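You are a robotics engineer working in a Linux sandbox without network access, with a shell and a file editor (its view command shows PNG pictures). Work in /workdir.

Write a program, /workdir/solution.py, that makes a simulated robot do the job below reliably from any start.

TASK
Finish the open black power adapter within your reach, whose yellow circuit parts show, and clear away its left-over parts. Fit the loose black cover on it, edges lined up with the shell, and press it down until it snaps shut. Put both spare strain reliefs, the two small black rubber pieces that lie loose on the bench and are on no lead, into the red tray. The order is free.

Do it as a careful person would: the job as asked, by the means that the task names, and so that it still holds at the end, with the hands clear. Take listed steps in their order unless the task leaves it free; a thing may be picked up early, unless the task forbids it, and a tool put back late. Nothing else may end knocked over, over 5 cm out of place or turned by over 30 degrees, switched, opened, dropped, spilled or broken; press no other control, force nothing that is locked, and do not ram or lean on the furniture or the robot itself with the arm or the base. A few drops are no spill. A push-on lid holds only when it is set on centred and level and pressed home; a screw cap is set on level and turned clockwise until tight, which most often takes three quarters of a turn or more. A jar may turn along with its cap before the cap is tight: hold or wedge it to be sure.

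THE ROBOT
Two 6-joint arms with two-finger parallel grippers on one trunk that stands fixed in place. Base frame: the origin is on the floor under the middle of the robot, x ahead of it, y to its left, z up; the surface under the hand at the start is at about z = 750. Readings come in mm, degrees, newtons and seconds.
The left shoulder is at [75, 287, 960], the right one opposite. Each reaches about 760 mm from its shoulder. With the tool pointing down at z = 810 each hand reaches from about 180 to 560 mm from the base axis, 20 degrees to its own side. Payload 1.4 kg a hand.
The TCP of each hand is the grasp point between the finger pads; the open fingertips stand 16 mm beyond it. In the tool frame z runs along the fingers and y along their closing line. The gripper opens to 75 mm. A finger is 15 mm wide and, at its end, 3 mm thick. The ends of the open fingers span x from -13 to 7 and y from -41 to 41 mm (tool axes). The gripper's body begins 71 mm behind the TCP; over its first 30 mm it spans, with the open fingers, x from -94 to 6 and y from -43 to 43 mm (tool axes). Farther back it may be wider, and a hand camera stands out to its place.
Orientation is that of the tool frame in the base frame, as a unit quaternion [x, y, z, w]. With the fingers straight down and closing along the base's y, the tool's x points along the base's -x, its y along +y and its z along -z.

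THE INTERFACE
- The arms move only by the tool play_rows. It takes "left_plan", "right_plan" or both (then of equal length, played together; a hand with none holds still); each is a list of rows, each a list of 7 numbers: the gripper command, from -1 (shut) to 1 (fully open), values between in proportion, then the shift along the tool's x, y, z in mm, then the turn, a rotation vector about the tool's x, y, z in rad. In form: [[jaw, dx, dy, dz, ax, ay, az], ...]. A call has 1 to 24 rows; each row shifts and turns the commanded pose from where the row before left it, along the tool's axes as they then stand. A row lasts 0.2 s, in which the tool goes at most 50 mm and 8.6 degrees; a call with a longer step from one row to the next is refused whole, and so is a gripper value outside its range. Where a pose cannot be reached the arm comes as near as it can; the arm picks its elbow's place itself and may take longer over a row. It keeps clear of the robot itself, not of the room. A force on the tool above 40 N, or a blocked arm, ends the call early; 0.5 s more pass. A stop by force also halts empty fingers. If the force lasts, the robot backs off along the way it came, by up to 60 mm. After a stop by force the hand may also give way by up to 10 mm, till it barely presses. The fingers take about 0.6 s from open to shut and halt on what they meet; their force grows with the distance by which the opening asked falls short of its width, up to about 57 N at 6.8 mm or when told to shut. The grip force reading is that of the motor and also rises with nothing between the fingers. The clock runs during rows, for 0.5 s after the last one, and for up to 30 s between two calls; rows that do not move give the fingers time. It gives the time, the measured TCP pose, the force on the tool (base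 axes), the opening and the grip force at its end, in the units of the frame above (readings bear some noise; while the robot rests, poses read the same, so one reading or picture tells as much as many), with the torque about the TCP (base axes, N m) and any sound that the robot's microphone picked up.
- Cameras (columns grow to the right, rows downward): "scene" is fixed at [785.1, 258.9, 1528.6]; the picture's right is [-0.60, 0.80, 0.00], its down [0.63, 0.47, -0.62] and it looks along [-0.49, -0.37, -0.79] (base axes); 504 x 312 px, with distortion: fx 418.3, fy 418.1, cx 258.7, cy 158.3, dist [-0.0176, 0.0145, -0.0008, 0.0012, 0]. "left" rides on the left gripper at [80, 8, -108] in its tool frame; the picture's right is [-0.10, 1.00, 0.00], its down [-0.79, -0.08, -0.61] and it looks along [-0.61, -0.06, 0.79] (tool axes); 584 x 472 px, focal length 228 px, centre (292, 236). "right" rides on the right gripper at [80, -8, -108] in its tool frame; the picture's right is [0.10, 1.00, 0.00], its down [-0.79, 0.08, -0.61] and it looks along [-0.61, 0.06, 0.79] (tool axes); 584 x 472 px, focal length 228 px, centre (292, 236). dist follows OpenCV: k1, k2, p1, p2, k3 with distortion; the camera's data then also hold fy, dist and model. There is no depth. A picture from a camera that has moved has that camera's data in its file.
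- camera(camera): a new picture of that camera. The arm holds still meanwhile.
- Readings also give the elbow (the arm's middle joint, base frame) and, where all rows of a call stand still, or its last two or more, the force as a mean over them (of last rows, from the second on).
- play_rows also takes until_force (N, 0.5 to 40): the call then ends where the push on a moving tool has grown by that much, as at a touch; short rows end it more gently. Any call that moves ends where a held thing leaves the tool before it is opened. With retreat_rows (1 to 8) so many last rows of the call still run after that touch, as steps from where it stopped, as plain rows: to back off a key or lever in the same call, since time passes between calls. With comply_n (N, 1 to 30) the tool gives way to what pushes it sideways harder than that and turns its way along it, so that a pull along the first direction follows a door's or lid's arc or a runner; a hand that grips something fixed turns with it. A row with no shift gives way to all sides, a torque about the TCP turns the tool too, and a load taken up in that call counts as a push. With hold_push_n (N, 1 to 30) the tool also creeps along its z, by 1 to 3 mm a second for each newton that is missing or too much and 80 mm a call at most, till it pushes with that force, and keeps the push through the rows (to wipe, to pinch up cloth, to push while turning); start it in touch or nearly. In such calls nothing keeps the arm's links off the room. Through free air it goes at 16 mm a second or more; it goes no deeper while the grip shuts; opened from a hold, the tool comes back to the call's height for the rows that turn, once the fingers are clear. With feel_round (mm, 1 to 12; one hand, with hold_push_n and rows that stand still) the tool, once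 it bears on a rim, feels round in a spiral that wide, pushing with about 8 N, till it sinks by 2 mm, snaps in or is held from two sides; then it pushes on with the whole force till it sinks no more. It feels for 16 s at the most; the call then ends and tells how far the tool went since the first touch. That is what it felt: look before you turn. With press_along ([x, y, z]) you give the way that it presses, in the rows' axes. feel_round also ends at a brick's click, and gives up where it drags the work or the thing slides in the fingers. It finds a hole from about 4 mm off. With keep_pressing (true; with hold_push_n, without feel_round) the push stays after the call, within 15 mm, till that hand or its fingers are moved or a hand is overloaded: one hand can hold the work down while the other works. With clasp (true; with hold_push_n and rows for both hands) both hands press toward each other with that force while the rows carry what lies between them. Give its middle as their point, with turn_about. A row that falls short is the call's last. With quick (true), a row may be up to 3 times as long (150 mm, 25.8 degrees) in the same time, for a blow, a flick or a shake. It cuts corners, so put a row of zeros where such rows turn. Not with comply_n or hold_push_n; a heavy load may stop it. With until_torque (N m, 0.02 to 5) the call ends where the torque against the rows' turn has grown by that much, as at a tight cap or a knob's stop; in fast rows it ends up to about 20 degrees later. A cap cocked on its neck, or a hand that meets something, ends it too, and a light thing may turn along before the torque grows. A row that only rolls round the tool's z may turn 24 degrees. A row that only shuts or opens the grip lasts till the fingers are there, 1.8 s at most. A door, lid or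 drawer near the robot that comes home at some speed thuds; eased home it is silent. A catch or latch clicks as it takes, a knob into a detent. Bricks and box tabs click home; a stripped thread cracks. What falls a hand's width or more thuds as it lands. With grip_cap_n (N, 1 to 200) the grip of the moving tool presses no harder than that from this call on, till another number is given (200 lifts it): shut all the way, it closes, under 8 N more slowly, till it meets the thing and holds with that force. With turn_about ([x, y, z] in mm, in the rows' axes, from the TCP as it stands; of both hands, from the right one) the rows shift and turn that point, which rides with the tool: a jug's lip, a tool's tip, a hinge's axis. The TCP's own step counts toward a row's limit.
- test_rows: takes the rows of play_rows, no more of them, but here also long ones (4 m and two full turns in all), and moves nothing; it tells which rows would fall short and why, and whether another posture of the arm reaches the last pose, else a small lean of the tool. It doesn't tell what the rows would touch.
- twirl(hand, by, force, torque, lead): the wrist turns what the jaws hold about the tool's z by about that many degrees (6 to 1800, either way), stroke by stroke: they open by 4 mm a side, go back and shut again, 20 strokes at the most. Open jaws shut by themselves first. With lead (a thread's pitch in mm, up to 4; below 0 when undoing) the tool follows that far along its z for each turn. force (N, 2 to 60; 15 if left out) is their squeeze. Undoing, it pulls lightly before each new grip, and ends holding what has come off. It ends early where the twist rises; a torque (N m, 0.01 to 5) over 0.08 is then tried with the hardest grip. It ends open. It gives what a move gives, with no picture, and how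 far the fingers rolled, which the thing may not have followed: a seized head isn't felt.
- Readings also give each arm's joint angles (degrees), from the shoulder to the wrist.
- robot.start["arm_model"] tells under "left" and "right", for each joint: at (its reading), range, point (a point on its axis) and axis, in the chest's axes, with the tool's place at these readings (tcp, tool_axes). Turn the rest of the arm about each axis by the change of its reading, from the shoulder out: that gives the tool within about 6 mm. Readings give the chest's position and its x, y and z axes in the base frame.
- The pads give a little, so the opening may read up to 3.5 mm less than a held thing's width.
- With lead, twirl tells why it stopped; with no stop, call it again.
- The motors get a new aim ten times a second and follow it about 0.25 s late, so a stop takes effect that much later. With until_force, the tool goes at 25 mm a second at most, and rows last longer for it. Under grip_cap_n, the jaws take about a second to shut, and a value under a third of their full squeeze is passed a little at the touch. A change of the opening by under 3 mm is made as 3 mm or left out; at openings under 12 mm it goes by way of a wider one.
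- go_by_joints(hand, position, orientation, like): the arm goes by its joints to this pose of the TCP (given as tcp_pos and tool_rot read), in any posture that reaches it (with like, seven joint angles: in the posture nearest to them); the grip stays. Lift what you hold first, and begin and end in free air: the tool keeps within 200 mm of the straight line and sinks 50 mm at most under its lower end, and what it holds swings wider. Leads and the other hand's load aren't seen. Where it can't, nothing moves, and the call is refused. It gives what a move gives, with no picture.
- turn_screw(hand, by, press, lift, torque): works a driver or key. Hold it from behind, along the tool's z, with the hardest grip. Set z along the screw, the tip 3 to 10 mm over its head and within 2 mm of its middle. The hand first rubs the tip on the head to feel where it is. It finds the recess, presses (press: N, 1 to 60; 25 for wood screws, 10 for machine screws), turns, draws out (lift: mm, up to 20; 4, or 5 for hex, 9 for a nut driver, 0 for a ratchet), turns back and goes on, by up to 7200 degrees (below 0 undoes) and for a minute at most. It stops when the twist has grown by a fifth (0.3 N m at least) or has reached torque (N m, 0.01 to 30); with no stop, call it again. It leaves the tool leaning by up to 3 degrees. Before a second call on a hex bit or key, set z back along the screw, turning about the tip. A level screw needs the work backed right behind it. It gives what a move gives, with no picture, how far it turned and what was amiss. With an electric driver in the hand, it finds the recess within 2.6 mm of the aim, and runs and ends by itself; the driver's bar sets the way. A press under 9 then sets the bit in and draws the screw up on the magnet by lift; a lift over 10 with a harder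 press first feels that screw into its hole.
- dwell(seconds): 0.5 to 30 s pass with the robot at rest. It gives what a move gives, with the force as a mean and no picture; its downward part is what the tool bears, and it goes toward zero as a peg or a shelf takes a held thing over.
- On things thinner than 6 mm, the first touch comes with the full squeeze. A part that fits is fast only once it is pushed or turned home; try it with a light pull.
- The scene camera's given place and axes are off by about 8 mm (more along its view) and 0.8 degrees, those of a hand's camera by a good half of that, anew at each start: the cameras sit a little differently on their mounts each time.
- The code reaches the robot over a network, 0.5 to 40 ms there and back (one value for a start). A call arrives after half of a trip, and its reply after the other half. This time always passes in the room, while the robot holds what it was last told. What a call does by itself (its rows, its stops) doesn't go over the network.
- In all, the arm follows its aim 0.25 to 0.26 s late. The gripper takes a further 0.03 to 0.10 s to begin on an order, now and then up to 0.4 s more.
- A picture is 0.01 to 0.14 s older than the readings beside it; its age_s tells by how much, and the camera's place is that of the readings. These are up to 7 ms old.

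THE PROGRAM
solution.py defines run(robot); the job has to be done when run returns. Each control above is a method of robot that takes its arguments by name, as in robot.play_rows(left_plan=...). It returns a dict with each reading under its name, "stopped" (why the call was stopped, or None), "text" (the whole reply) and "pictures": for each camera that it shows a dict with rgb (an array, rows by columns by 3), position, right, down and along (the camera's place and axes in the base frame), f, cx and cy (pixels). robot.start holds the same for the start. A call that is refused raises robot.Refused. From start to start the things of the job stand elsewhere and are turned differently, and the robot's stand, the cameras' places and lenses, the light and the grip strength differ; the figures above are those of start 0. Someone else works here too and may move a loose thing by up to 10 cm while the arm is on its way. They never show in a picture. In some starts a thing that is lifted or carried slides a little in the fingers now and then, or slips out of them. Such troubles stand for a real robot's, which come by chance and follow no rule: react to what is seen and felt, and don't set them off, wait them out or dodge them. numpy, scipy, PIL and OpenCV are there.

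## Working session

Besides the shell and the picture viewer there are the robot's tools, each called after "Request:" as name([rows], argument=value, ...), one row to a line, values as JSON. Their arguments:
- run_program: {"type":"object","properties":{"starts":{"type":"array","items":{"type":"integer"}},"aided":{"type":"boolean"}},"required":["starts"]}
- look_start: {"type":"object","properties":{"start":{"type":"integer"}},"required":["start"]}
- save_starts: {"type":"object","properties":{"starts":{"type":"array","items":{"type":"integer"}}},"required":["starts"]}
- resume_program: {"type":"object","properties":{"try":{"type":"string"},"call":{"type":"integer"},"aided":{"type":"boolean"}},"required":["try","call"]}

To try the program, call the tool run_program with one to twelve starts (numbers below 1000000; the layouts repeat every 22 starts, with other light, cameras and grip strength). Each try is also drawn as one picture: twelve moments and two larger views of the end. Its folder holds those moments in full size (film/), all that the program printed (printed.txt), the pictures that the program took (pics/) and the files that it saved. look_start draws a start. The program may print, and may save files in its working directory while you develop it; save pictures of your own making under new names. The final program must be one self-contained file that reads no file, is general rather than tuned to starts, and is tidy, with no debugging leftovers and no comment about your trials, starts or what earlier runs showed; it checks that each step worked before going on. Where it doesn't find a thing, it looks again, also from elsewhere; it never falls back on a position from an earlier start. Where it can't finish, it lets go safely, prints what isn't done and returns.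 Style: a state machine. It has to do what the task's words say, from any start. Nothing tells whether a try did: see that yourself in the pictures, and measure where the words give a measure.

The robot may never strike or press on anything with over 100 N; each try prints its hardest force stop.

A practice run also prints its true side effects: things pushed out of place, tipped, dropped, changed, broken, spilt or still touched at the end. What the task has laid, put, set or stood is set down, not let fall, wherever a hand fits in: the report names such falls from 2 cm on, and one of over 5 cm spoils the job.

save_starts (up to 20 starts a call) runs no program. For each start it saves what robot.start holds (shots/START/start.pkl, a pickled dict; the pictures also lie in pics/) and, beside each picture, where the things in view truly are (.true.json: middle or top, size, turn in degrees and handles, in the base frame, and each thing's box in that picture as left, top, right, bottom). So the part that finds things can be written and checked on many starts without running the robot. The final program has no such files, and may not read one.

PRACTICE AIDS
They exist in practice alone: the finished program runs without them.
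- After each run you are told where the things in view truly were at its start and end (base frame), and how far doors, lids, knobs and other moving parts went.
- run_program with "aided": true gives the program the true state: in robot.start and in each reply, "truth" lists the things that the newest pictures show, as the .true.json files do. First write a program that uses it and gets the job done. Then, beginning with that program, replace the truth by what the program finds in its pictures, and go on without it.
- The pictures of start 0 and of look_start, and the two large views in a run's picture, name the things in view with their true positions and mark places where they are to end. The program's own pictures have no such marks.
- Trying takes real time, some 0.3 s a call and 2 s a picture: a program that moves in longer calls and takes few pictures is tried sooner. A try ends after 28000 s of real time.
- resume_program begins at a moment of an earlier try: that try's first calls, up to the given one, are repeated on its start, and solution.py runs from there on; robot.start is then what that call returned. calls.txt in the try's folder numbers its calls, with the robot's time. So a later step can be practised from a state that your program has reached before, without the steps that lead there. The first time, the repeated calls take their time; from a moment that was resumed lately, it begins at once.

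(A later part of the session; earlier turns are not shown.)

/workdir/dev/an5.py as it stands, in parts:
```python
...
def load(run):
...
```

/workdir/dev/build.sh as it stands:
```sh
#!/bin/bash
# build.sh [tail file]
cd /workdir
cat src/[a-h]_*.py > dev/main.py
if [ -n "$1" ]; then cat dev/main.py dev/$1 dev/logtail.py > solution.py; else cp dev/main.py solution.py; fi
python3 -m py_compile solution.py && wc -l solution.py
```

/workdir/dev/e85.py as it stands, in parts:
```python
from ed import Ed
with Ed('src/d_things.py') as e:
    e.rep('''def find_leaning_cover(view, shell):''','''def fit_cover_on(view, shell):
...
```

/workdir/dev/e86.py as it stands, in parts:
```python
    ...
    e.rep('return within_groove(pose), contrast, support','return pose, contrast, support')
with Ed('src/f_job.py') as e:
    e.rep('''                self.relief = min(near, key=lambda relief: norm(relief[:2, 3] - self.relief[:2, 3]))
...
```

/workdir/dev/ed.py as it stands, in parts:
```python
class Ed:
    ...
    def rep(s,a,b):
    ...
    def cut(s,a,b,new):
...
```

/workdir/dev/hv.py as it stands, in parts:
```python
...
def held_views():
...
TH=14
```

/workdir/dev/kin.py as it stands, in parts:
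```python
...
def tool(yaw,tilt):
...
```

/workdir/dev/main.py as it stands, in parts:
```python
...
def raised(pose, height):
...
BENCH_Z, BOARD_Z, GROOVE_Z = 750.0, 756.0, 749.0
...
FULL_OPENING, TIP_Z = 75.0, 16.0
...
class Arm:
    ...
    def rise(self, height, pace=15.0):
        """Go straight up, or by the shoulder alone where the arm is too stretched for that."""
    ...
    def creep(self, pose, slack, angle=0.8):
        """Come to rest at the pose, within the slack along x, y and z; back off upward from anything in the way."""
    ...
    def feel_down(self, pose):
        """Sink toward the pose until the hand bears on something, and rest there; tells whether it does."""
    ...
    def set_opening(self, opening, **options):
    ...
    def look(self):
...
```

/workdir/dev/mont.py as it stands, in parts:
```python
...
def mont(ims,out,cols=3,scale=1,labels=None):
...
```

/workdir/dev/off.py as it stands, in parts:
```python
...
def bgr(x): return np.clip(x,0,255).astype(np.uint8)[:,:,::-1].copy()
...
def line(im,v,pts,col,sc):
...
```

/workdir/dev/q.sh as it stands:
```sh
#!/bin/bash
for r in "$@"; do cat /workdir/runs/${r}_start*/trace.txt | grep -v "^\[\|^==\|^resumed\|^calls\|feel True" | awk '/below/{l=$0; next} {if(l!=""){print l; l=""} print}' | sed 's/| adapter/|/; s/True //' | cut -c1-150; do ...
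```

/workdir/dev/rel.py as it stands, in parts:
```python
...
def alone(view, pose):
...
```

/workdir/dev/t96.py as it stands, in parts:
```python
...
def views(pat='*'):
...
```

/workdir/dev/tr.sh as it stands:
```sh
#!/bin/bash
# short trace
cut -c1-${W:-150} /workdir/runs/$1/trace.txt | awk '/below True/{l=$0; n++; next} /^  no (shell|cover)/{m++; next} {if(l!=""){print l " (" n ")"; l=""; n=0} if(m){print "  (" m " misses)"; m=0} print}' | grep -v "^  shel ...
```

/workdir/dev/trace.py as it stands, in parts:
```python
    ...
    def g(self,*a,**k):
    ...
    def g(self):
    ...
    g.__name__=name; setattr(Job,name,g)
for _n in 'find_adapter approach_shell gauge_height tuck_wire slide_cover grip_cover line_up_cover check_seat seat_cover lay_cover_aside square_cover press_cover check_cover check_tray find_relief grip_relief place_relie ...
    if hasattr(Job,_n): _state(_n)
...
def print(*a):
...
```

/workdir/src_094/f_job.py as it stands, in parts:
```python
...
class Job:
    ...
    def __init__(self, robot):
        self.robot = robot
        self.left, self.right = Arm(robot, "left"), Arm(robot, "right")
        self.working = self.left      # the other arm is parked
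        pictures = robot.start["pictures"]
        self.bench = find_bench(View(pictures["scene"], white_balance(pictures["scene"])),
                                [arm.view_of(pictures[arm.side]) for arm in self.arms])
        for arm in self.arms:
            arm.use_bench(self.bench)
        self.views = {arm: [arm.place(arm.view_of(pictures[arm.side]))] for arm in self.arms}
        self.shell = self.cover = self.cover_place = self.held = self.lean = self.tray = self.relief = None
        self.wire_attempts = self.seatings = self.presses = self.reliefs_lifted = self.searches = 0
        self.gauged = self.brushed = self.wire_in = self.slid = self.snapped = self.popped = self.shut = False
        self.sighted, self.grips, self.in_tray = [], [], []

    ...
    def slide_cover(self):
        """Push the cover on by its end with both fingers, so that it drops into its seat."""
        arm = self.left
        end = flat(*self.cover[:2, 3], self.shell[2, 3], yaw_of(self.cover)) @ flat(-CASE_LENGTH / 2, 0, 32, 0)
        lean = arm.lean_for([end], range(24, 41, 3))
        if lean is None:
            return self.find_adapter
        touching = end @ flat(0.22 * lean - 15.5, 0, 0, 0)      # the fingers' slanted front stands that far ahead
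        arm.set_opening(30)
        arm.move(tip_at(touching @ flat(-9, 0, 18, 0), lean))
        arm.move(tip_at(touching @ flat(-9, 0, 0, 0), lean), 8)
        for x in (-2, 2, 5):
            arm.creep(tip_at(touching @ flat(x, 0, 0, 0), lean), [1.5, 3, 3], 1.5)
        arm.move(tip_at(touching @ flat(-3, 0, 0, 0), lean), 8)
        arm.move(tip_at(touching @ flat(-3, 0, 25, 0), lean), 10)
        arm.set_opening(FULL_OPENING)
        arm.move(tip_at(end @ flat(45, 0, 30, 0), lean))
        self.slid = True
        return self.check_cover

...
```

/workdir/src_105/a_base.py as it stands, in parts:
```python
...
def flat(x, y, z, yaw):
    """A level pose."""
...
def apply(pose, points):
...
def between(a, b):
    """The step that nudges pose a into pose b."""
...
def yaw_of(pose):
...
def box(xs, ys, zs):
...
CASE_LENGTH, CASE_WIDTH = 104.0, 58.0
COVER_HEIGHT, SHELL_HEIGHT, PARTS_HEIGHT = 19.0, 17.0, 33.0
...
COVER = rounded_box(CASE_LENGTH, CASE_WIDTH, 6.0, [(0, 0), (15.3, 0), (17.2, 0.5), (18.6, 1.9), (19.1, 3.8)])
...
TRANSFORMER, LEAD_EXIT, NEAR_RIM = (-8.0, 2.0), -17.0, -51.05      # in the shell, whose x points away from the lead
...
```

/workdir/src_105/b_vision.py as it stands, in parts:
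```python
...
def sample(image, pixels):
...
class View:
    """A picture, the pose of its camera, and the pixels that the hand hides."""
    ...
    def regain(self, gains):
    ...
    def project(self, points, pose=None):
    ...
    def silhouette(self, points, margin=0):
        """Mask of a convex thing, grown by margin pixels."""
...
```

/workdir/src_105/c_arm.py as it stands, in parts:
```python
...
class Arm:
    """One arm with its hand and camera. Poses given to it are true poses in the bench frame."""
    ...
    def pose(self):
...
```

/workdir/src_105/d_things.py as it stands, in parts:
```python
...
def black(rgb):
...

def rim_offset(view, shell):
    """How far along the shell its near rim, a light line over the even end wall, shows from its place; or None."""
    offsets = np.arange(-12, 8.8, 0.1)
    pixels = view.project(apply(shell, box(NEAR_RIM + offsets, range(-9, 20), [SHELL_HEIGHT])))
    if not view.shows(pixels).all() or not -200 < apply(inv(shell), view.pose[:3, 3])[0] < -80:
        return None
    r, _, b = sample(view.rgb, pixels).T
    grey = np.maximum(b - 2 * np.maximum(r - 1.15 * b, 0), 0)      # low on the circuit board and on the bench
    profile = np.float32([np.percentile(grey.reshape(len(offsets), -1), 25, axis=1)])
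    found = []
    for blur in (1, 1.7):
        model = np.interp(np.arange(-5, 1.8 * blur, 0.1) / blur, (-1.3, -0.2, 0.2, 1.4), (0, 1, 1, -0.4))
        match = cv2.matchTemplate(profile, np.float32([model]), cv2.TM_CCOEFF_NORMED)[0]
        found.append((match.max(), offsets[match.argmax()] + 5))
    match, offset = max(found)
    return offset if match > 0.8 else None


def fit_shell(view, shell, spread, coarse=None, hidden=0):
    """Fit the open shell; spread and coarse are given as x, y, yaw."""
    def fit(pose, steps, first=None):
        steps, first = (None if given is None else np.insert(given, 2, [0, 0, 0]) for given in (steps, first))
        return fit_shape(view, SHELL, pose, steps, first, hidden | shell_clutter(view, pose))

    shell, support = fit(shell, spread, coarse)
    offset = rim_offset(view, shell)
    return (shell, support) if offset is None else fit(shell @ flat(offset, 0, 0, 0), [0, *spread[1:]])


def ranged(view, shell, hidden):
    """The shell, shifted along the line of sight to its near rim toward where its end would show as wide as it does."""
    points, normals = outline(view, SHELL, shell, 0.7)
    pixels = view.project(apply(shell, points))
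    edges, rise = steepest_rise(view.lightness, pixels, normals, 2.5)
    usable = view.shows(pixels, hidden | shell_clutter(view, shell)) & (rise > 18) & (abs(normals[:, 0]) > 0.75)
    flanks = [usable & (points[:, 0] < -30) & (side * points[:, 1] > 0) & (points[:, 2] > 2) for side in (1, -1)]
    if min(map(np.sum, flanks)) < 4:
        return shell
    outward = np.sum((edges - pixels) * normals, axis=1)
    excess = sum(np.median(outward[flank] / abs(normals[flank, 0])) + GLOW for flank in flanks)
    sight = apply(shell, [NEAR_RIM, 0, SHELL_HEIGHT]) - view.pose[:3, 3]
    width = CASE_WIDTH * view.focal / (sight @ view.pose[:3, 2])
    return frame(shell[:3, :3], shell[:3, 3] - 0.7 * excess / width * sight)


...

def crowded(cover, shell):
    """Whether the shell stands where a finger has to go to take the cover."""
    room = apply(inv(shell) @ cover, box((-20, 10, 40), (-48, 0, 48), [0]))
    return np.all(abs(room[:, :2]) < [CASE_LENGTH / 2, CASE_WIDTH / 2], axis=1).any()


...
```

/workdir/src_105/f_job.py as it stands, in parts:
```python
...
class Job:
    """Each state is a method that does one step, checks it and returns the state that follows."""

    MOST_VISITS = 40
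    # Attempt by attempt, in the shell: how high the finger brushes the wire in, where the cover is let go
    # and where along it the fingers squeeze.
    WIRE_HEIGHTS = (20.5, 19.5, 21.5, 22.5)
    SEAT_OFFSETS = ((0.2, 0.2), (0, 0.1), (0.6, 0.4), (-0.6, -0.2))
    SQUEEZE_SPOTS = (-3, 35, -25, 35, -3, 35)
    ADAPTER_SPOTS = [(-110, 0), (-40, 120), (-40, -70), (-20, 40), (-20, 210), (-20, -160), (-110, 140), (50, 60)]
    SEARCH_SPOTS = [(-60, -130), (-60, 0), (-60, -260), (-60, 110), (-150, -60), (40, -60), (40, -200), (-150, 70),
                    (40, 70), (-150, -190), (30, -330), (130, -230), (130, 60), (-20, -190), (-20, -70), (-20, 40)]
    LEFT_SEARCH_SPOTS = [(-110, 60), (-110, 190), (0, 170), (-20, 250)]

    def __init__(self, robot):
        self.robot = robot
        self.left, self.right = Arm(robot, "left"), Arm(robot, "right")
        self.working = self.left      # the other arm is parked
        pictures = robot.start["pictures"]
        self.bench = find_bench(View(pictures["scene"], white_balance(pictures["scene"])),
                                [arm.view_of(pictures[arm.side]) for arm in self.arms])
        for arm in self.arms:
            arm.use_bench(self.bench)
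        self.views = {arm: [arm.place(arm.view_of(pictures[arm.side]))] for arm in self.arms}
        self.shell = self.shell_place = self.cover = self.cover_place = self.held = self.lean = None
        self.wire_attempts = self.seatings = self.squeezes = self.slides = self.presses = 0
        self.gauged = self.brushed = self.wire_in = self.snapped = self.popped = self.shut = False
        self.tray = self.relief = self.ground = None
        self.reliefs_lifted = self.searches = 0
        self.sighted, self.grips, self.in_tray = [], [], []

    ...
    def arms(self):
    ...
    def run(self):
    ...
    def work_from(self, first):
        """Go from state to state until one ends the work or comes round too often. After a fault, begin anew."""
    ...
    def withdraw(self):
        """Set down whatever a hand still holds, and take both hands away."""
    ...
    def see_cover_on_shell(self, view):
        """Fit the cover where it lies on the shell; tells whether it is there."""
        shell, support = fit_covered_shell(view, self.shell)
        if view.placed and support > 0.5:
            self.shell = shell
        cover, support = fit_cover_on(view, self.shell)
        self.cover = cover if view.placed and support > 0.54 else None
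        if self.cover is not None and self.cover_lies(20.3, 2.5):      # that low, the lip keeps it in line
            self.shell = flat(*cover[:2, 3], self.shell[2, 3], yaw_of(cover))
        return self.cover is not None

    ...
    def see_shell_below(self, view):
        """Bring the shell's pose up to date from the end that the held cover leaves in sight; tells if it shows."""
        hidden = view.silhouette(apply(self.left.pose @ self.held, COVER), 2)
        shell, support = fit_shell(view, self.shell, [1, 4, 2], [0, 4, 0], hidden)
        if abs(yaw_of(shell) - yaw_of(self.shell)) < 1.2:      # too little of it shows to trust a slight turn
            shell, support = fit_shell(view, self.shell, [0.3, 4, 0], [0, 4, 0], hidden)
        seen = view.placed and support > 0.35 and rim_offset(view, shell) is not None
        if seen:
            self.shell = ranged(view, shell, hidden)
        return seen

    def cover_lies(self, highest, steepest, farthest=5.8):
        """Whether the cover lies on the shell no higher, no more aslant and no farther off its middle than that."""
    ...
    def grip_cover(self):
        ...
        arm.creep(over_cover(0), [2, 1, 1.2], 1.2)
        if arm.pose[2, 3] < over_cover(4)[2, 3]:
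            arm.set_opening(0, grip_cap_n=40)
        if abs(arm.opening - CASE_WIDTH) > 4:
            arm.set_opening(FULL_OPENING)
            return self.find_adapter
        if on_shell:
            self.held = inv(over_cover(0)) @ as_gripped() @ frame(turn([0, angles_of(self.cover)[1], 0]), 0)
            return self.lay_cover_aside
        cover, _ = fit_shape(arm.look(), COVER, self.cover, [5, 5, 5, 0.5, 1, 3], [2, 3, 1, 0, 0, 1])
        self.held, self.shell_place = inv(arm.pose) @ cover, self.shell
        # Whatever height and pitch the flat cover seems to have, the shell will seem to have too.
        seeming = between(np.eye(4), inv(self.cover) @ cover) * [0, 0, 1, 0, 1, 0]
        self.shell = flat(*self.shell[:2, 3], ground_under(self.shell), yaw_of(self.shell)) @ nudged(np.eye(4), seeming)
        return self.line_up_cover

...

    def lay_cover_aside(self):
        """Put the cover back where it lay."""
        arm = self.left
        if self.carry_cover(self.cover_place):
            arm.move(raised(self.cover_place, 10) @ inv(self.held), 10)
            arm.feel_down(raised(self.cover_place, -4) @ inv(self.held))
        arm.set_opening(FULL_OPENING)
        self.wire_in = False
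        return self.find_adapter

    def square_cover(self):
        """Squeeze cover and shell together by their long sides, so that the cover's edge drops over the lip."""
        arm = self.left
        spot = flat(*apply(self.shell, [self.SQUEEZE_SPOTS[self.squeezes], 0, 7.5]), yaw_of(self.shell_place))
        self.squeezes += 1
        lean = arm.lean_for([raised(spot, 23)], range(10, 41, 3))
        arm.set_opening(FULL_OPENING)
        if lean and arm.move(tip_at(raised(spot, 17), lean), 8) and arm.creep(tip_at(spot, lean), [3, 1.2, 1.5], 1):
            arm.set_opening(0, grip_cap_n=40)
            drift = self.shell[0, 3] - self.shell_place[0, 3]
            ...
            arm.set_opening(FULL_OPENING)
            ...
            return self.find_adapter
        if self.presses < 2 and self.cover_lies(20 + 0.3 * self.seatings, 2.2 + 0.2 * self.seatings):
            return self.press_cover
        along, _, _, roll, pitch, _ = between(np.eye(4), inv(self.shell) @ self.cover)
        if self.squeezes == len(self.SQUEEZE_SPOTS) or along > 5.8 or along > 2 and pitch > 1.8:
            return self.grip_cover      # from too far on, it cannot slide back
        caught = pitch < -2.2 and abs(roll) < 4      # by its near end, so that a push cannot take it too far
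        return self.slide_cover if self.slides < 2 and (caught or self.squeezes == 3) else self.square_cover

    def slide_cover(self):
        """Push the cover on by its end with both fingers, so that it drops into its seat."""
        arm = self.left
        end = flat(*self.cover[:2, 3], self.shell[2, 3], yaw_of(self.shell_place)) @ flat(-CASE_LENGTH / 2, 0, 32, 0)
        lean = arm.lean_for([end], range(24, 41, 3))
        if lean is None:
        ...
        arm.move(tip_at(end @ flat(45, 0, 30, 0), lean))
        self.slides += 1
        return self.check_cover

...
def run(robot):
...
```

```bash
cd /workdir/dev; python3 - <<'E'
from ed import *
with Ed('src/d_things.py') as e:
    e.rep('''def rim_offset(view, shell):''','''def greyness(rgb):
    """High on the shell's rim, low on the circuit board and on the bench."""
    r, _, b = np.moveaxis(rgb, -1, 0)
    return np.maximum(b - 2 * np.maximum(r - 1.15 * b, 0), 0)


def rim_offset(view, shell):''')
    e.rep('''    r, _, b = sample(view.rgb, pixels).T
    grey = np.maximum(b - 2 * np.maximum(r - 1.15 * b, 0), 0)      # low on the circuit board and on the bench
    profile = np.float32([np.percentile(grey.reshape(len(offsets), -1), 25, axis=1)])
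''','''    profile = np.float32([np.percentile(greyness(sample(view.rgb, pixels)).reshape(len(offsets), -1), 25, axis=1)])
''')
    e.rep('''def fit_shell(view, shell, spread''','''def swung(shell, angle):
    """The shell, turned about its near rim."""
    return shell @ flat(NEAR_RIM, 5, 0, angle) @ flat(-NEAR_RIM, -5, 0, 0)


def rim_turn(view, shell):
    """How far the shell has to be swung for its near rim to run along the light line."""
    angles, offsets = np.arange(-6, 6.05, 0.1), np.arange(-5, 0.3, 0.2)
    lines = box(NEAR_RIM + offsets, range(-9, 22), [SHELL_HEIGHT])
    grey = greyness(sample(view.rgb, view.project(np.array([apply(swung(shell, angle), lines) for angle in angles]))))
    profiles = grey.reshape(len(angles), len(offsets), -1).mean(axis=2)
    return angles[np.sum(np.diff(profiles) ** 2, axis=1).argmax()]


def fit_shell_below(view, shell, hidden):
    """Fit the shell by its near end alone. That tells a slight turn no better than the earlier views did."""
    def fit(pose):
        return fit_shell(view, pose, [0.3, 4, 0], [0, 4, 0], hidden)

    for _ in range(2):
        shell, support = fit(shell)
        angle = rim_turn(view, shell)
        if abs(angle) < 1:
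            return swung(shell, 0.2 * angle), support
        shell = swung(shell, angle)
    return fit(shell)


def fit_shell(view, shell, spread''')
    i=e.s.index('def fit_shell_below'); j=e.s.index('def fit_shell(view'); blk=e.s[i:j]; e.s=e.s[:i]+e.s[j:]
    e.rep('def ranged(view',blk+'def ranged(view')
with Ed('src/f_job.py') as e:
    e.cut('''        shell, support = fit_shell(view, self.shell, [1, 4, 2], [0, 4, 0], hidden)''','''        seen = view.placed and support > 0.35''','''        shell, support = fit_shell_below(view, self.shell, hidden)
''')
E
./build.sh; cat > t124.py <<'E'
from hv import *
from collections import defaultdict
O={(o[0],o[1]):o[2] for o in pickle.load(open('o123.pkl','rb'))}
seq=defaultdict(list); res=defaultdict(list); k=0
for v in held_views():
    if (v.run,v.call) not in O: continue
    ty=O[v.run,v.call]; hid=v.silhouette(apply(v.tool@v.held,COVER),2)
    if ty==2 and v.call<200:
        s,_=fit_shell(v,v.shell,[.3,4,0],[0,4,0],hid); seq[v.run].append((yaw_of(v.shell),yaw_of(s)+rim_turn(v,s)))
    k+=1
    if k%4==0 and (inv(v.shell)@v.tool@v.held)[2,3]>35:
        base=swung(v.shell,ty-yaw_of(v.shell))
        for e,dx in ((-4,1.5),(2,-1.5),(4,2)):
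            s,sup=fit_shell_below(v,base@flat(dx,1,0,e),hid)
            ok=sup>.35 and rim_offset(v,s) is not None
            res[e].append((ok,*between(base,s)[[0,1,5]]))
for e in res:
    A=np.array(res[e]); g=A[:,0]>0; print(e,len(A),g.sum(),np.round(np.percentile(A[g,1:],[0,5,50,95,100],axis=0).T,1).tolist())
for gain in (0,.1,.2,.3,.5,1):
    F=[]
    for r,S in seq.items():
        y=S[0][0]
        if abs(y-1.9)>.7: continue
        for _,m in S: y+=(m-y)*(gain if abs(m-y)<1 else 1)
        F.append(y)
    print(gain,len(F),'%.2f %.3f'%(np.mean(F),np.std(F)),np.round(np.percentile(F,[0,5,50,95,100]),2).tolist())
print(np.array(seq['106_start364']).T,np.array(seq['106_start360']).T,np.array(seq['104_start346']).T,sep='\n')
E
time python3 t124.py
```

```text
1958 solution.py
-4 64 63 [[-0.7, -0.2, 0.0, 0.1, 0.8], [-1.2, -0.3, -0.0, 0.2, 0.6], [-0.5, -0.3, -0.0, 0.2, 0.3]]
2 64 64 [[-0.6, -0.2, 0.0, 0.1, 0.6], [-1.7, -0.3, -0.0, 0.2, 0.6], [-2.0, -0.4, -0.0, 0.2, 0.3]]
4 64 63 [[-0.7, -0.2, 0.0, 0.1, 0.7], [-1.7, -0.3, 0.0, 0.3, 0.6], [-2.0, -0.4, -0.0, 0.2, 0.5]]
0 67 1.84 0.167 [1.38, 1.61, 1.86, 2.08, 2.37]
0.1 67 1.89 0.116 [1.6, 1.73, 1.9, 2.06, 2.32]
0.2 67 1.92 0.099 [1.64, 1.77, 1.93, 2.04, 2.32]
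0.3 67 1.94 0.103 [1.58, 1.78, 1.93, 2.07, 2.32]
0.5 67 1.95 0.126 [1.52, 1.75, 1.95, 2.11, 2.32]
1 67 1.94 0.179 [1.4, 1.69, 1.97, 2.19, 2.65]
[[1.4 1.4 1.4 1.4 1.4 1.4]
 [2.  1.8 2.  1.8 1.6 2. ]]
[[3.2 3.2 3.2]
 [1.9 1.8 2.3]]
[[2.9 2.9 2.9 2.9 2.9 2.9]
 [2.1 2.2 1.7 2.2 2.  2.1]]
real	1m8.789s
user	1m7.058s
sys	0m2.397s
```

```bash
cd /workdir/dev; cat > t125.py <<'E'
from hv import *
from collections import defaultdict
G=defaultdict(list)
for v in held_views():
    if v.on is None: continue
    est,tr,_=v.on; cover=v.tool@v.held
    under=flat(*cover[:2,3],v.shell[2,3],yaw_of(cover))
    ro=rim_offset(v,under)
    key='far' if tr[0]>2.4 else 'shut' if tr[2]<19 else 'low' if tr[2]<20 else 'high'
    G[key].append(np.nan if ro is None else ro)
    if key=='far' or (ro is not None and ro<-2.2): print(v.run[:3],v.run[-3:],v.call,est[[0,2,4]],tr,None if ro is None else round(ro,1),'cam %d'%apply(inv(under),v.pose[:3,3])[0])
for k,a in G.items():
    a=np.array(a); print(k,len(a),np.isnan(a).sum(),np.nanpercentile(a,[0,5,50,95,100]))
E
python3 t125.py | awk 'NR%2==1 || /^(far|shut|low|high)/' | cut -c1-120 | head -70
```

```text
094 264 196 [ 0.  17.5 -0.2] [-0.   0.  18.5  0.   0. ] -6.2 cam -104
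094 265 152 [ 1.7 20.6  2.7] [ 2.8 -0.1 20.5 -1.   2. ] -3.0 cam -139
094 265 213 [ 0.  18.  -0.1] [ 7.8  0.6 17.5  0.   0. ] None cam -139
094 265 273 [-0.  18.   0.3] [ 7.8  0.6 17.5  0.   0. ] None cam -141
094 265 329 [-0.  18.1  0.1] [ 8.5  0.  17.5  1.   0. ] None cam -141
094 265 374 [-0.  18.1  0.1] [ 7.8  0.7 17.5  2.   0. ] None cam -145
094 265 563 [ 7.3 20.  -2.8] [ 0.  -1.4 22.5 -3.   4. ] -3.2 cam -138
094 265 622 [ 7.7 21.4 -7.6] [-0.7  0.7 21.5 -2.   4. ] -3.0 cam -136
094 265 732 [12.4 20.6 -6.9] [-0.   0.  21.5 -2.   4. ] -2.9 cam -129
094 265 736 [13.  21.1 -4. ] [-0.   0.  21.5 -2.   4. ] -3.9 cam -145
094 265 957 [ 4.2 22.4 -2.6] [ 0.   0.  20.5  0.   2. ] -3.7 cam -147
094 270 155 [ 1.7 20.5 -2.9] [-1.4  0.  22.5  0.   4. ] -6.4 cam -103
095 265 175 [ 9.8 18.3  2.4] [ 7.7 -2.5 19.5 -2.   3. ] None cam -139
095 265 198 [ 9.5 18.2  1.4] [ 7.  -1.8 19.5 -2.   1. ] None cam -147
095 265 429 [ 2.4 22.3 -0.6] [ 2.1 -0.7 23.5  0.   1. ] -2.6 cam -153
095 265 483 [ 6.7 17.  -0.3] [ 6.4 -0.7 17.5  0.   0. ] None cam -138
095 265 502 [ 6.7 17.2  0. ] [ 7.1  0.  17.5 -1.   0. ] -7.0 cam -147
095 265 736 [ 2.1 23.2 -6.1] [ 0.   0.  21.5 -1.   4. ] -2.3 cam -151
095 265 922 [ 4.5 18.9  2.6] [ 4.9 -2.1 19.5 -2.   4. ] -5.4 cam -137
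095 265 951 [ 6.  19.4  2.8] [ 5.7 -0.1 19.5 -4.   3. ] -7.0 cam -147
095 265 958 [ 5.7 19.7  2.8] [ 5.7 -0.1 19.5 -4.   3. ] -6.9 cam -195
095 265 964 [ 6.2 19.7  2.8] [ 5.7 -0.1 19.5 -4.   3. ] -6.8 cam -146
098 281 201 [-0.  16.5 -0.3] [-0.   0.  19.5  0.   0. ] -2.6 cam -126
101 309 203 [ 0.  17.5 -0.6] [-0.   0.  19.5  0.   0. ] -2.4 cam -132
101 313 143 [ 1.3 20.4 -0.7] [-0.7  0.7 21.5  0.   6. ] -6.6 cam -106
101 319 138 [-0.  18.3 -0.3] [-0.   0.  19.5  0.   0. ] -7.0 cam -110
104 339 718 [ 0.  20.1  2.4] [ 3.5 -0.9 20.5  1.   2. ] -2.9 cam -151
104 339 774 [ 0.  16.7  0.2] [ 6.4  0.4 17.5  2.   0. ] None cam -126
104 339 835 [ 0.  16.5  0.2] [ 7.8  0.2 17.5  1.   0. ] None cam -129
104 339 863 [-8.3 16.5  0.3] [ 7.8  0.2 17.5  1.   0. ] None cam -129
104 339 883 [-10.   16.4   0.3] [ 7.8  0.2 17.5  1.   0. ] None cam -132
104 339 896 [-12.   16.2  -0.2] [ 7.8  0.2 17.5  1.   0. ] None cam -144
104 346 203 [ 0.  16.6 -0.3] [-0.   0.  18.5  0.   0. ] -5.7 cam -99
106 360 131 [ 1.6 20.4 -2. ] [-0.7  0.7 21.5  1.   4. ] -6.3 cam -107
106 364 189 [ 0.1 21.4 -2.8] [-1.4  0.  23.5 -1.   7. ] -6.9 cam -122
106 364 251 [ 0.  17.   1.8] [ 4.2 -0.1 20.5  0.   2. ] None cam -79
106 364 319 [ 0.  18.   2.2] [ 4.2 -0.1 20.5  0.   2. ] -4.4 cam -98
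106 364 382 [-0.  17.3  1.8] [ 3.5 -0.8 20.5  0.   2. ] None cam -74
106 364 389 [ 0.  18.6  0.5] [ 3.5 -0.8 20.5  0.   2. ] -5.3 cam -117
106 364 748 [12.7 17.9  0.5] [ 2.1  0.6 19.5 -3.   1. ] -4.1 cam -134
106 364 755 [12.6 17.7  0.5] [ 2.1  0.6 19.5 -3.   1. ] -3.7 cam -118
106 364 820 [10.2 16.4 -0.9] [ 1.4 -0.  19.5 -5.   1. ] -2.5 cam -118
106 364 1000 [ 3.4 16.9  0.8] [ 2.1  0.7 19.5 -1.   1. ] -3.9 cam -116
106 364 1049 [10.6 16.8  0.9] [ 1.4 -0.1 19.5 -5.   1. ] -3.3 cam -120
106 364 1084 [14.4 16.7  0.7] [ 2.2  0.5 19.5 -5.   1. ] -3.6 cam -122
low 164 88 [-7.  -4.1 -1.2  0.3  1.8]
shut 59 47 [-7.  -6.6 -5.8 -1.1 -0.9]
far 46 26 [-7.  -7.  -5.1 -2.9 -2.4]
high 84 36 [-6.9 -6.4 -1.9 -0.3 -0. ]
```

```bash
cd /workdir/dev; cat > t126.py <<'E'
from hv import *
from collections import defaultdict
G=defaultdict(list)
def inside_shows(view,cover):
    lines=box(-CASE_LENGTH/2-np.arange(0.5,4.1,0.5),range(-8,21),[0]).reshape(8,-1,3)
    r,g,b=np.moveaxis(sample(view.rgb,view.project(apply(cover,lines))),-1,0)
    return np.max(np.mean(g-b,axis=1)), np.max(np.mean((g-b)/(g+10),axis=1)), np.max(np.std(g,axis=1))
for v in held_views():
    if v.on is None: continue
    est,tr,_=v.on; cover=v.tool@v.held
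    if v.call>800: continue
    key='far' if tr[0]>2.4 else 'shut' if tr[2]<19 else 'low' if tr[2]<20 else 'high'
    G[key].append(inside_shows(v,cover))
for k,a in G.items():
    a=np.array(a); print(k,len(a),np.round(np.percentile(a,[0,5,25,50,75,95,100],axis=0).T,2).tolist())
E
python3 t126.py
```

```text
low 143 [[-14.27, -0.52, 3.59, 5.79, 9.99, 17.74, 29.6], [-0.14, -0.01, 0.07, 0.12, 0.17, 0.23, 0.31], [1.87, 3.11, 4.41, 6.19, 9.41, 14.68, 20.38]]
shut 59 [[-3.34, -1.12, 4.71, 12.99, 17.64, 26.53, 32.82], [-0.06, -0.02, 0.08, 0.18, 0.21, 0.25, 0.31], [1.42, 2.0, 2.71, 3.34, 4.04, 14.0, 31.31]]
far 30 [[3.0, 3.85, 10.95, 20.59, 28.88, 35.31, 37.58], [0.15, 0.2, 0.29, 0.36, 0.38, 0.39, 0.39], [6.8, 8.11, 12.23, 18.46, 24.46, 28.04, 28.94]]
high 76 [[-1.92, 0.36, 2.65, 5.11, 9.62, 18.11, 24.73], [-0.03, 0.01, 0.06, 0.11, 0.17, 0.23, 0.24], [1.88, 2.24, 3.95, 6.06, 10.53, 23.06, 28.45]]
```

```bash
cd /workdir/dev; python3 - <<'E'
import pickle,numpy as np
from collections import defaultdict
G=defaultdict(list)
for d in pickle.load(open('held.pkl','rb')):
    if d['on'] is None or d['call']>800: continue
    est,tr,_=d['on']
    key='far' if tr[0]>2.4 else 'shut' if tr[2]<19 else 'low' if tr[2]<20 and abs(tr[3])<2 else 'high'
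    G[key].append(est)
for k,a in G.items():
    a=np.array(a); print(k,len(a),'z',np.round(np.percentile(a[:,2],[0,5,50,95,100]),1),'roll',np.round(np.percentile(a[:,3],[0,5,50,95,100]),1),'pitch',np.round(np.percentile(a[:,4],[0,5,25,50,75,95,100]),1))
E
```

```text
low 138 z [15.7 17.5 18.5 19.4 20.5] roll [-2.6 -1.1 -0.1  0.8  2.8] pitch [-1.8 -0.6 -0.3 -0.   0.3  0.6  1.1]
shut 59 z [16.1 16.4 17.  17.6 18.9] roll [-1.3 -0.4  0.   0.5  0.8] pitch [-1.  -0.6 -0.3 -0.1  0.   0.2  0.5]
far 30 z [16.7 17.  18.  20.4 20.8] roll [-2.4 -1.2  0.   1.2  1.4] pitch [-0.4 -0.4  0.1  0.9  2.2  2.7  3. ]
high 81 z [17.7 18.4 20.7 22.9 23.2] roll [-6.5 -5.6 -1.   0.3  4.5] pitch [-7.6 -5.3 -3.4 -3.  -2.   1.1  4.4]
```

```bash
cd /workdir/dev; cat > t127.py <<'E'
from hv import *
from collections import defaultdict
G=defaultdict(list)
def m(view,cover):
    wall=box([-CASE_LENGTH/2],range(-8,21),np.arange(-12,-3))
    rgb=sample(view.rgb,view.project(apply(cover,wall))); r,g,b=rgb.T
    return np.mean((g-b)/(g+10)), np.mean(g-b>0.3*g+3), np.mean(black(rgb)), np.mean(g-(r+b)/2>0.1*g+3)
for v in held_views():
    cover=v.tool@v.held; h=(inv(v.shell)@cover)[2,3]
    if v.on is None:
        if h>37: G['lifted'].append(m(v,cover))
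    else:
        est,tr,_=v.on
        if tr[0]<2.4 and tr[2]<21 and apply(inv(cover),v.pose[:3,3])[0]<-100: G['on'].append(m(v,cover))
for k,a in G.items():
    a=np.array(a); print(k,len(a),*np.round(np.percentile(a,[0,2,10,50,90,98,100],axis=0).T,2).tolist(),sep='\n')
E
python3 t127.py; ls tail.py logtail.py; cat logtail.py | head -40
```

```text
lifted
248
[0.08, 0.2, 0.22, 0.3, 0.37, 0.44, 0.54]
[0.0, 0.19, 0.26, 0.62, 0.97, 0.99, 1.0]
[0.0, 0.0, 0.02, 0.35, 0.62, 0.73, 0.84]
[0.0, 0.0, 0.34, 0.52, 0.65, 0.76, 0.89]
on
220
[-0.05, -0.03, 0.05, 0.12, 0.18, 0.27, 0.37]
[0.0, 0.0, 0.0, 0.0, 0.0, 0.36, 1.0]
[0.0, 0.07, 0.3, 0.9, 1.0, 1.0, 1.0]
[0.0, 0.0, 0.0, 0.0, 0.0, 0.0, 0.0]
logtail.py
tail.py


# ---- development only
import pickle as _pickle, traceback as _tb
np.set_printoptions(precision=1, suppress=True, linewidth=200)
class _Logged:
    def __init__(self, robot):
        self._robot, self.start, self.Refused, self.log = robot, robot.start, robot.Refused, [("start", {}, robot.start)]
    def __getattr__(self, name):
        def call(**kw):
            reply = getattr(self._robot, name)(**kw)
            self.log.append((name, kw, {k: v for k, v in reply.items() if k != "pictures" or "scene" in v}))
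            extra = [l for l in reply["text"].split("\n") if not l.startswith(("left_", "right_", "chest", "clock", "left joints", "right joints", "taken", "went by", "stops so far"))]
            if extra: print("   #%d %s:" % (len(self.log) - 1, name), " | ".join(extra)[:300])
            return reply
        return call
_run = run
def run(robot):
    logged = _Logged(robot)
    try:
        _run(logged)
    except Exception:
        print(_tb.format_exc())
    finally:
        _pickle.dump(logged.log, open("log.pkl", "wb"))
```

```bash
cd /workdir/dev; python3 - <<'E'
from ed import *
with Ed('src/d_things.py') as e:
    e.rep('''def crowded(cover''','''def shell_hangs(view, cover):
    """Whether a black wall shows right under a lifted cover's near end, where the circuit board should."""
    _, g, b = sample(view.rgb, view.project(apply(cover, box([-CASE_LENGTH / 2], range(-8, 21), range(-12, -3))))).T
    return np.mean(g - b > 0.3 * g + 3) < 0.1


def crowded(cover''')
with Ed('src/f_job.py') as e:
    e.rep("SQUEEZE_SPOTS = (-3, 35, -25, 35, -3, 35)","SQUEEZE_SPOTS = (-3, 35, -25, 35)")
    e.rep("self.wire_attempts = self.seatings = self.squeezes = self.slides = self.presses = 0","self.wire_attempts = self.seatings = self.squeezes = self.presses = self.wedgings = 0")
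    e.rep("self.gauged = self.brushed = self.wire_in = self.snapped","self.gauged = self.brushed = self.wire_in = self.slid = self.snapped")
    e.rep('''                self.squeezes = self.slides = self.presses = 0
                self.popped = False
''','''                self.squeezes = self.presses = 0
                self.slid = self.popped = False
''')
    e.rep("        self.slides += 1\n","        self.slid = True\n")
    e.rep('''            return self.lay_cover_aside
        cover, _ =''','''            return self.lay_cover_aside if leaning else self.lift_cover_off
        cover, _ =''')
    e.rep('''    def lay_cover_aside(self):''','''    def lift_cover_off(self):
        """Lift the cover off the shell. If it is wedged, so that the shell comes along, set both down again."""
        arm, gripped = self.left, self.left.pose
        arm.creep(raised(gripped, BOARD_Z + 42 - self.cover[2, 3]), [0.7, 0.7, 2])
        view = arm.look()
        if not (arm.holding and shell_hangs(view, arm.pose @ self.held)) or self.see_shell_below(view):
            return self.lay_cover_aside
        arm.feel_down(raised(gripped, -4))
        self.shell = self.shell_place = flat(*(arm.pose @ self.held)[:2, 3], self.shell[2, 3], yaw_of(self.cover))
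        arm.set_opening(FULL_OPENING)
        arm.rise(35, 10)
        self.wedgings += 1
        self.squeezes = self.presses = 0
        return self.square_cover if self.wedgings < 4 else None

    def lay_cover_aside(self):''')
    e.cut('''        if self.presses < 2 and self.cover_lies(20 + 0.3''','''    def slide_cover''','''        along, _, _, roll, pitch, _ = between(np.eye(4), inv(self.shell) @ self.cover)
        if along > 5.8 or pitch > 1.6:      # from too far on, it cannot slide back
            return self.grip_cover
        if self.presses < 2 and self.cover_lies(20 + 0.3 * self.seatings, 2.2 + 0.2 * self.seatings):
            return self.press_cover
        if self.squeezes == len(self.SQUEEZE_SPOTS):
            return self.grip_cover
        caught = pitch < -2.2 and abs(roll) < 4      # by its near end, so that a push cannot take it too far
        return self.slide_cover if caught and not self.slid else self.square_cover

''')
    e.rep("self.cover_lies(20.3, 2.5):      # that low","self.cover_lies(20.3, 1.6):      # that low")
E
sed -i 's/ lay_cover_aside square_cover/ lay_cover_aside lift_cover_off square_cover/' trace.py; ./build.sh; awk 'length>120' main.py; grep -l "state" e8*.py | head; cat e87.py | head -40; ls ../runs/106_start364/state7*
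```

```text
1981 solution.py
from ed import Ed
with Ed('src/c_arm.py') as e:
    e.cut('        for _ in range(80):','            if self.force[2] > 5','''        aim = np.inf
        for _ in range(80):
            height = self.pose[2, 3] - pose[2, 3]
            aim = np.clip(aim - 0.5, height - 9, height - 3.5)      # it sinks on while the hand is held up
            if height < 0 or not self.edge_toward(raised(pose, aim), np.ones(6), in_step=True):
                break
''')
with Ed('dev/logtail.py') as e:
    e.rep('''self.log.append((name, kw, reply))''','''self.log.append((name, kw, {k: v for k, v in reply.items() if k != "pictures" or "scene" in v}))''')
../runs/106_start364/state715.pkl
../runs/106_start364/state72.pkl
../runs/106_start364/state747.pkl
../runs/106_start364/state748.pkl
../runs/106_start364/state770.pkl
../runs/106_start364/state790.pkl
../runs/106_start364/state794.pkl
../runs/106_start364/state795.pkl
```

```bash
cd /workdir/dev; grep -l "state" x*.py tail.py q.sh 2>/dev/null | head; ls -t x*.py | head -3; cat $(ls -t x*.py | head -1) | head -40; sed -n 745,750p ../runs/106_start364/calls.txt | cut -c1-100; ls -la ../runs/106_start364/state748.pkl
```

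```text
x1.py
x3.py
xp.py
xq.py
tail.py
xf.py
xh.py
xp.py
def edge2(self, pose, slack, prop, base=0.4, top=0.3):
    slopes, miss = self.forward(self.joints)[1] / slack[:, None], between(self.pose, pose) / slack
    wanted = np.linalg.solve(slopes.T @ slopes + 0.1*np.eye(6), slopes.T @ miss)
    way, wanted = np.sign(wanted), abs(wanted) / self.FRICTION
    inc = wanted*min(0.7, top/wanted[1:4].max()) if prop else 0.7*wanted
    wound = way * (np.maximum(way * self.strain, base) + np.minimum(inc, top))
    return self.play([self.joints + self.FRICTION * np.where(wanted > 0.15, wound, 0.5 * self.strain)])
def fd2(self, pose, ahead, prop, base=0.4):
    worst=0
    for n in range(60):
        height = self.pose[2, 3] - pose[2, 3]
        worst=max(worst,norm(between(self.pose,pose)[:2]))
        if height < 0 or not edge2(self, raised(pose, height - ahead), np.ones(6), prop, base): break
        if self.force[2] > 5: break
    self.relax()
    return n,norm(between(self.pose,pose)[:2]),worst
def fd_test(job,arm,spots,variants,reps=2):
    R={}
    for x,y,lean,dyaw in spots:
        pose=tip_at(flat(x,y,surface_height(x)+18,arm.heading((x,y))+dyaw),lean)
        if not arm.travel(raised(pose,30)): print('no',x,y); continue
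        for k in range(reps):
            for v in variants:
                arm.creep(raised(pose,12),[1,1,2.5],1.5)
                R.setdefault(v,[]).append(fd2(arm,pose,*v)); arm.rise(10,8)
    for v in R: print(v,np.mean(R[v],axis=0),np.array(R[v])[:,2])
745 656.9 s play_rows
746 658.2 s play_rows
747 659.4 s play_rows
748 659.4 s camera
749 661.0 s play_rows
750 662.1 s play_rows
-rw-r--r-- 1 agent agent 14285 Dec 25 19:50 ../runs/106_start364/state748.pkl
```

```bash
cd /workdir/dev; cat > mkres.py <<'E'
import sys,base64
run,call=sys.argv[1:3]
blob=base64.b64encode(open(f'../runs/{run}/state{call}.pkl','rb').read()).decode()
open('res_tail.py','w').write(open('trace.py').read()+f'''
def _run0(robot):
    import base64
    name,J,A=_pickle.loads(base64.b64decode({blob!r}))
    job=Job.__new__(Job); job.robot=robot; job.slid=False; job.wedgings=0; vars(job).update(J); arms=[]
    for d in A:
        a=Arm.__new__(Arm); vars(a).update(d); a.robot=robot; arms.append(a)
    job.left,job.right=arms; job.working=arms[J['_w']=='right']; job.views={{a:[] for a in arms}}; job.ground=None
    job.MOST_VISITS=8; job.squeezes=min(job.squeezes,3)
    job.work_from(getattr(job,name)); job.withdraw()
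''')
E
python3 mkres.py 106_start364 748; ./build.sh res_tail.py; rm -f held.pkl
```

```text
2118 solution.py
```

Request:
resume_program(try="106_start364", call=748, aided=true)

```text
start 364: the program ran to its end; ended at 1300 s after 725 calls; force stops 0; side effects: adapter was pushed out of place; wire was pushed out of place; picture: runs/107_start364/film.png
truly, at the start (base frame, mm): closed power adapter middle [453.0, 49.0, 772.0], turned -133.0 degrees; spare strain relief middle [396.0, -25.0, 753.0], turned -25.0 degrees; red reject tray middle [557.0, -112.0, 775.0], turned -128.0 degrees; spare strain relief middle [366.0, 14.0, 760.0], turned 119.0 degrees; white rag middle [185.0, -96.0, 762.0], its own corners [[270.0, -76.0, 760.0], [216.0, -102.0, 753.0], [156.0, -191.0, 758.0], [103.0, -5.0, 742.0]], 49% lying open; output lead middle [384.0, 134.0, 756.0]; strain relief middle [400.0, 77.0, 773.0], turned -133.0 degrees; white rag middle [330.0, -329.0, 764.0], its own corners [[411.0, -293.0, 755.0], [351.0, -317.0, 751.0], [230.0, -387.0, 753.0], [329.0, -207.0, 751.0]], 40% lying open; coiled lead middle [436.0, 215.0, 755.0], turned 47.0 degrees; plug lead middle [460.0, 261.0, 752.0]; adapter cover middle [523.0, 113.0, 765.0], turned -135.0 degrees; barrel plug middle [512.0, 295.0, 755.0], turned -135.0 degrees; aluminium profile middle [672.0, -205.0, 770.0], turned -133.0 degrees
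truly, at the end (base frame, mm): closed power adapter middle [525.0, 102.0, 772.0], turned -127.0 degrees; spare strain relief middle [396.0, -25.0, 753.0], turned -25.0 degrees; red reject tray middle [557.0, -112.0, 775.0], turned -128.0 degrees; spare strain relief middle [366.0, 14.0, 760.0], turned 119.0 degrees; white rag middle [330.0, -329.0, 764.0], its own corners [[411.0, -293.0, 755.0], [351.0, -317.0, 751.0], [230.0, -387.0, 753.0], [329.0, -207.0, 751.0]], 40% lying open; white rag middle [185.0, -96.0, 762.0], its own corners [[270.0, -76.0, 760.0], [216.0, -102.0, 753.0], [156.0, -191.0, 758.0], [103.0, -5.0, 742.0]], 49% lying open; plug lead middle [460.0, 260.0, 752.0]; coiled lead middle [436.0, 215.0, 755.0], turned 48.0 degrees; barrel plug middle [511.0, 295.0, 755.0], turned 34.0 degrees; output lead middle [417.0, 146.0, 758.0]; aluminium profile middle [672.0, -205.0, 770.0], turned -133.0 degrees
calls 726 pictures 26
```

```bash
cd /workdir/dev; W=170 ./tr.sh 107_start364 45; c=$(grep -A3 -m1 "lift_cover_off" ../runs/107_start364/trace.txt | head -1 | sed 's/.*#//'); python3 - <<'E'
from off import *
ims=[];lab=[]
for d in pickle.load(open('../runs/107_start364/views.pkl','rb'))[:6]:
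    v=View.__new__(View); vars(v).update(d); v.rgb=np.float32(d['rgb']); v.regain(1)
    ims.append(cv2.resize(bgr(255*(v.rgb/255*1.6)**.8)[30:330,140:440],None,fx=1.4,fy=1.4)); lab.append(str(v.call))
mont(ims,'../view/m.png',3,1,lab)
E
```

```text
== grip_cover #0
  #5 on shell [12.5  0.2 17.6 -0.2  0.5 -1. ] truth [ 2.1  0.6 19.5] yaw -3 tilt 1 | adapter [448.0, 36.0] -133 0
  #7 on shell [12.6 -0.6 17.6 -0.9  0.5 -1.1] truth [ 2.1  0.6 19.5] yaw -3 tilt 1 | adapter [448.0, 36.0] -133 0
  grip 57.3
  seeming [-21.1  34.4 755.    0.    0.    0.1]
== lift_cover_off #23
  #53 below False rel [11.1 -0.3 41.4  0.   0.6 -1.3] shell (-21.1 34.4 755.0 y0.1)
  feel True tip z 776.9
== square_cover #86
  grip 58.2
  #118 on shell [ 0.   0.  17.9  0.1  1.1 -0. ] truth [ 1.4 -0.1 19.5] yaw -5 tilt 1 | adapter [447.0, 37.0] -131 0
== press_cover #118
  feel True tip z 793.2
== check_cover #155
  #156 on shell [ 0.   0.  17.8 -0.1  1.5  0. ] truth [ 1.4 -0.1 19.5] yaw -5 tilt 1 | adapter [447.0, 37.0] -131 0
== square_cover #156
  grip 57.9
  #183 on shell [-0.   0.  16.9 -1.1  0.5  0. ] truth [ 2.1  0.7 19.5] yaw -2 tilt 2 | adapter [446.0, 38.0] -135 0
== press_cover #183
  feel True tip z 790.2
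   #228 play_rows: heard: snap
   #230 play_rows: heard: pop
== check_cover #231
  #232 on shell [-0.5 -0.4 17.7 -0.6  0.8 -3.9] truth [ 2.1  0.7 19.5] yaw -5 tilt 1 | adapter [446.0, 37.0] -134 0
== grip_cover #232
  #237 on shell [ 2.2  0.6 17.9 -0.2  0.5 -4.6] truth [ 2.1  0.7 19.5] yaw -5 tilt 1 | adapter [446.0, 37.0] -134 0
  #239 on shell [ 2.3  0.4 17.8 -0.9  0.4 -5. ] truth [ 2.1  0.7 19.5] yaw -5 tilt 1 | adapter [446.0, 37.0] -134 0
  grip 57.3
  seeming [-13.1  34.8 755.    0.    0.    0.4]
== lift_cover_off #251
  creep failed [ 3.4  0.1  4.1  0.1 -1.1 -0. ] F-2.8
  #292 below True rel [-9.3 -0.7 38.9 -0.1  1.4 -5. ] shell (-6.1 35.6 755.0 y0.5) (1)
== lay_cover_aside #292
  feel True tip z 776.9
== find_adapter #298
  (1 misses)
  #302 on shell None truth [ 1.4 -0.1 19.5] yaw -5 tilt 1 | adapter [517.0, 101.0] -129 0
  #302 on shell [-2.4 -3.4 25.7 -3.3  5.4  1.7] truth [ 1.4 -0.1 19.5] yaw -5 tilt 1 | adapter [517.0, 101.0] -129 0
== check_cover #302
  #303 on shell [-1.3 -2.2 23.3 -0.9  3.6 -0.3] truth [ 1.4 -0.1 19.5] yaw -5 tilt 1 | adapter [517.0, 101.0] -129 0
== grip_cover #303
  #307 on shell [ 2.7  1.1 16.8 -1.3  0.3 -4.2] truth [ 1.4 -0.1 19.5] yaw -5 tilt 1 | adapter [517.0, 101.0] -129 0
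  #309 on shell [ 2.8  0.5 16.7 -0.8  0.2 -4.9] truth [ 1.4 -0.1 19.5] yaw -5 tilt 1 | adapter [517.0, 101.0] -129 0
  grip 57.6
  seeming [ -8.5 133.6 756.    0.    0.    5.4]
```

View /workdir/view/m.png

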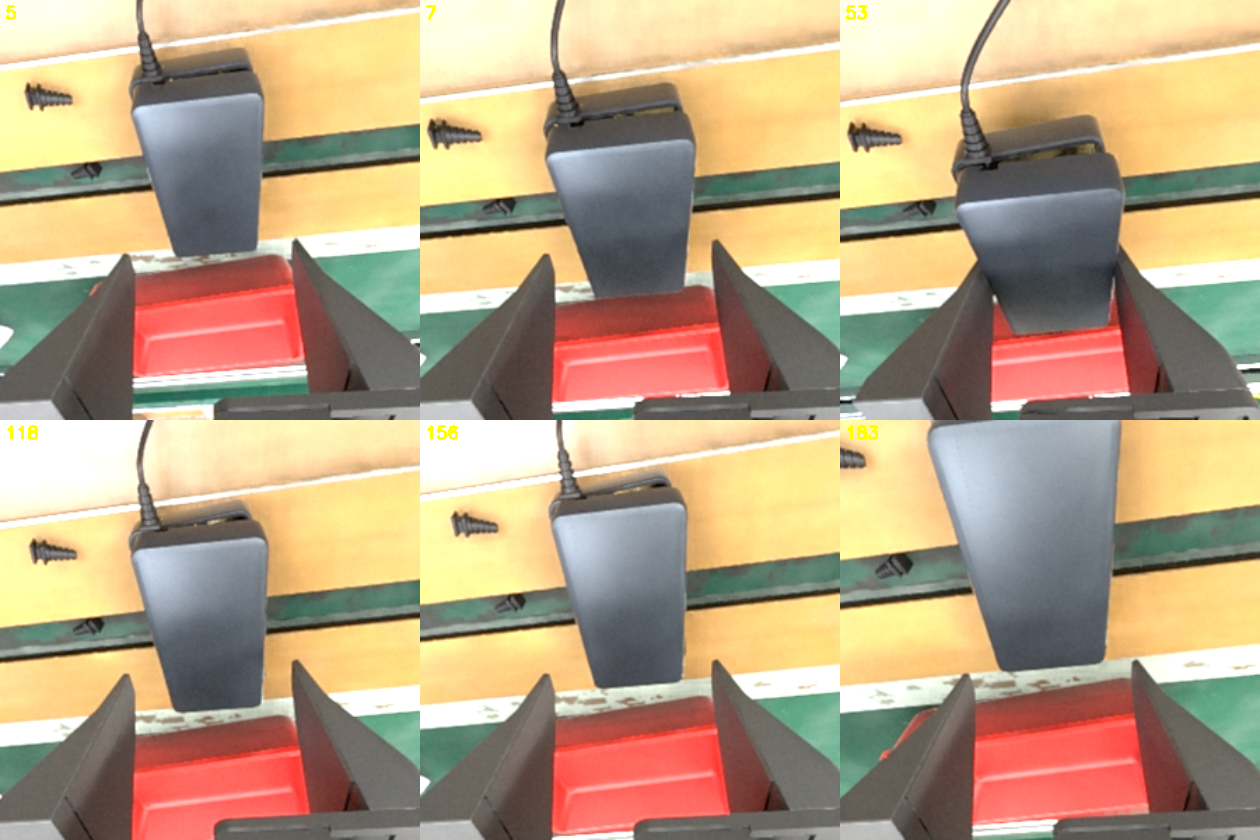

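```bash
cd /workdir/dev; python3 - <<'E'
from ed import *
with Ed('src/f_job.py') as e:
    e.rep('''        view = arm.look()
        if not (arm.holding and shell_hangs(view, arm.pose @ self.held)) or self.see_shell_below(view):
''','''        if not (arm.holding and shell_hangs(arm.look(), arm.pose @ self.held)):
''')
    e.rep("self.wedgings < 4","self.wedgings < 3")
E
cat trace.py > force.py; cat >> force.py <<'E'
_cc=Job.check_cover
def check_cover(self):
    r=_cc(self)
    return self.grip_cover if self.seatings==1 and r==self.square_cover else r
Job.check_cover=check_cover
def _run0(robot):
    job=Job(robot); job.MOST_VISITS=8
    for s in (job.get_ready,job.find_adapter,job.withdraw): job.work_from(s)
E
./build.sh force.py
```

```text
2115 solution.py
```

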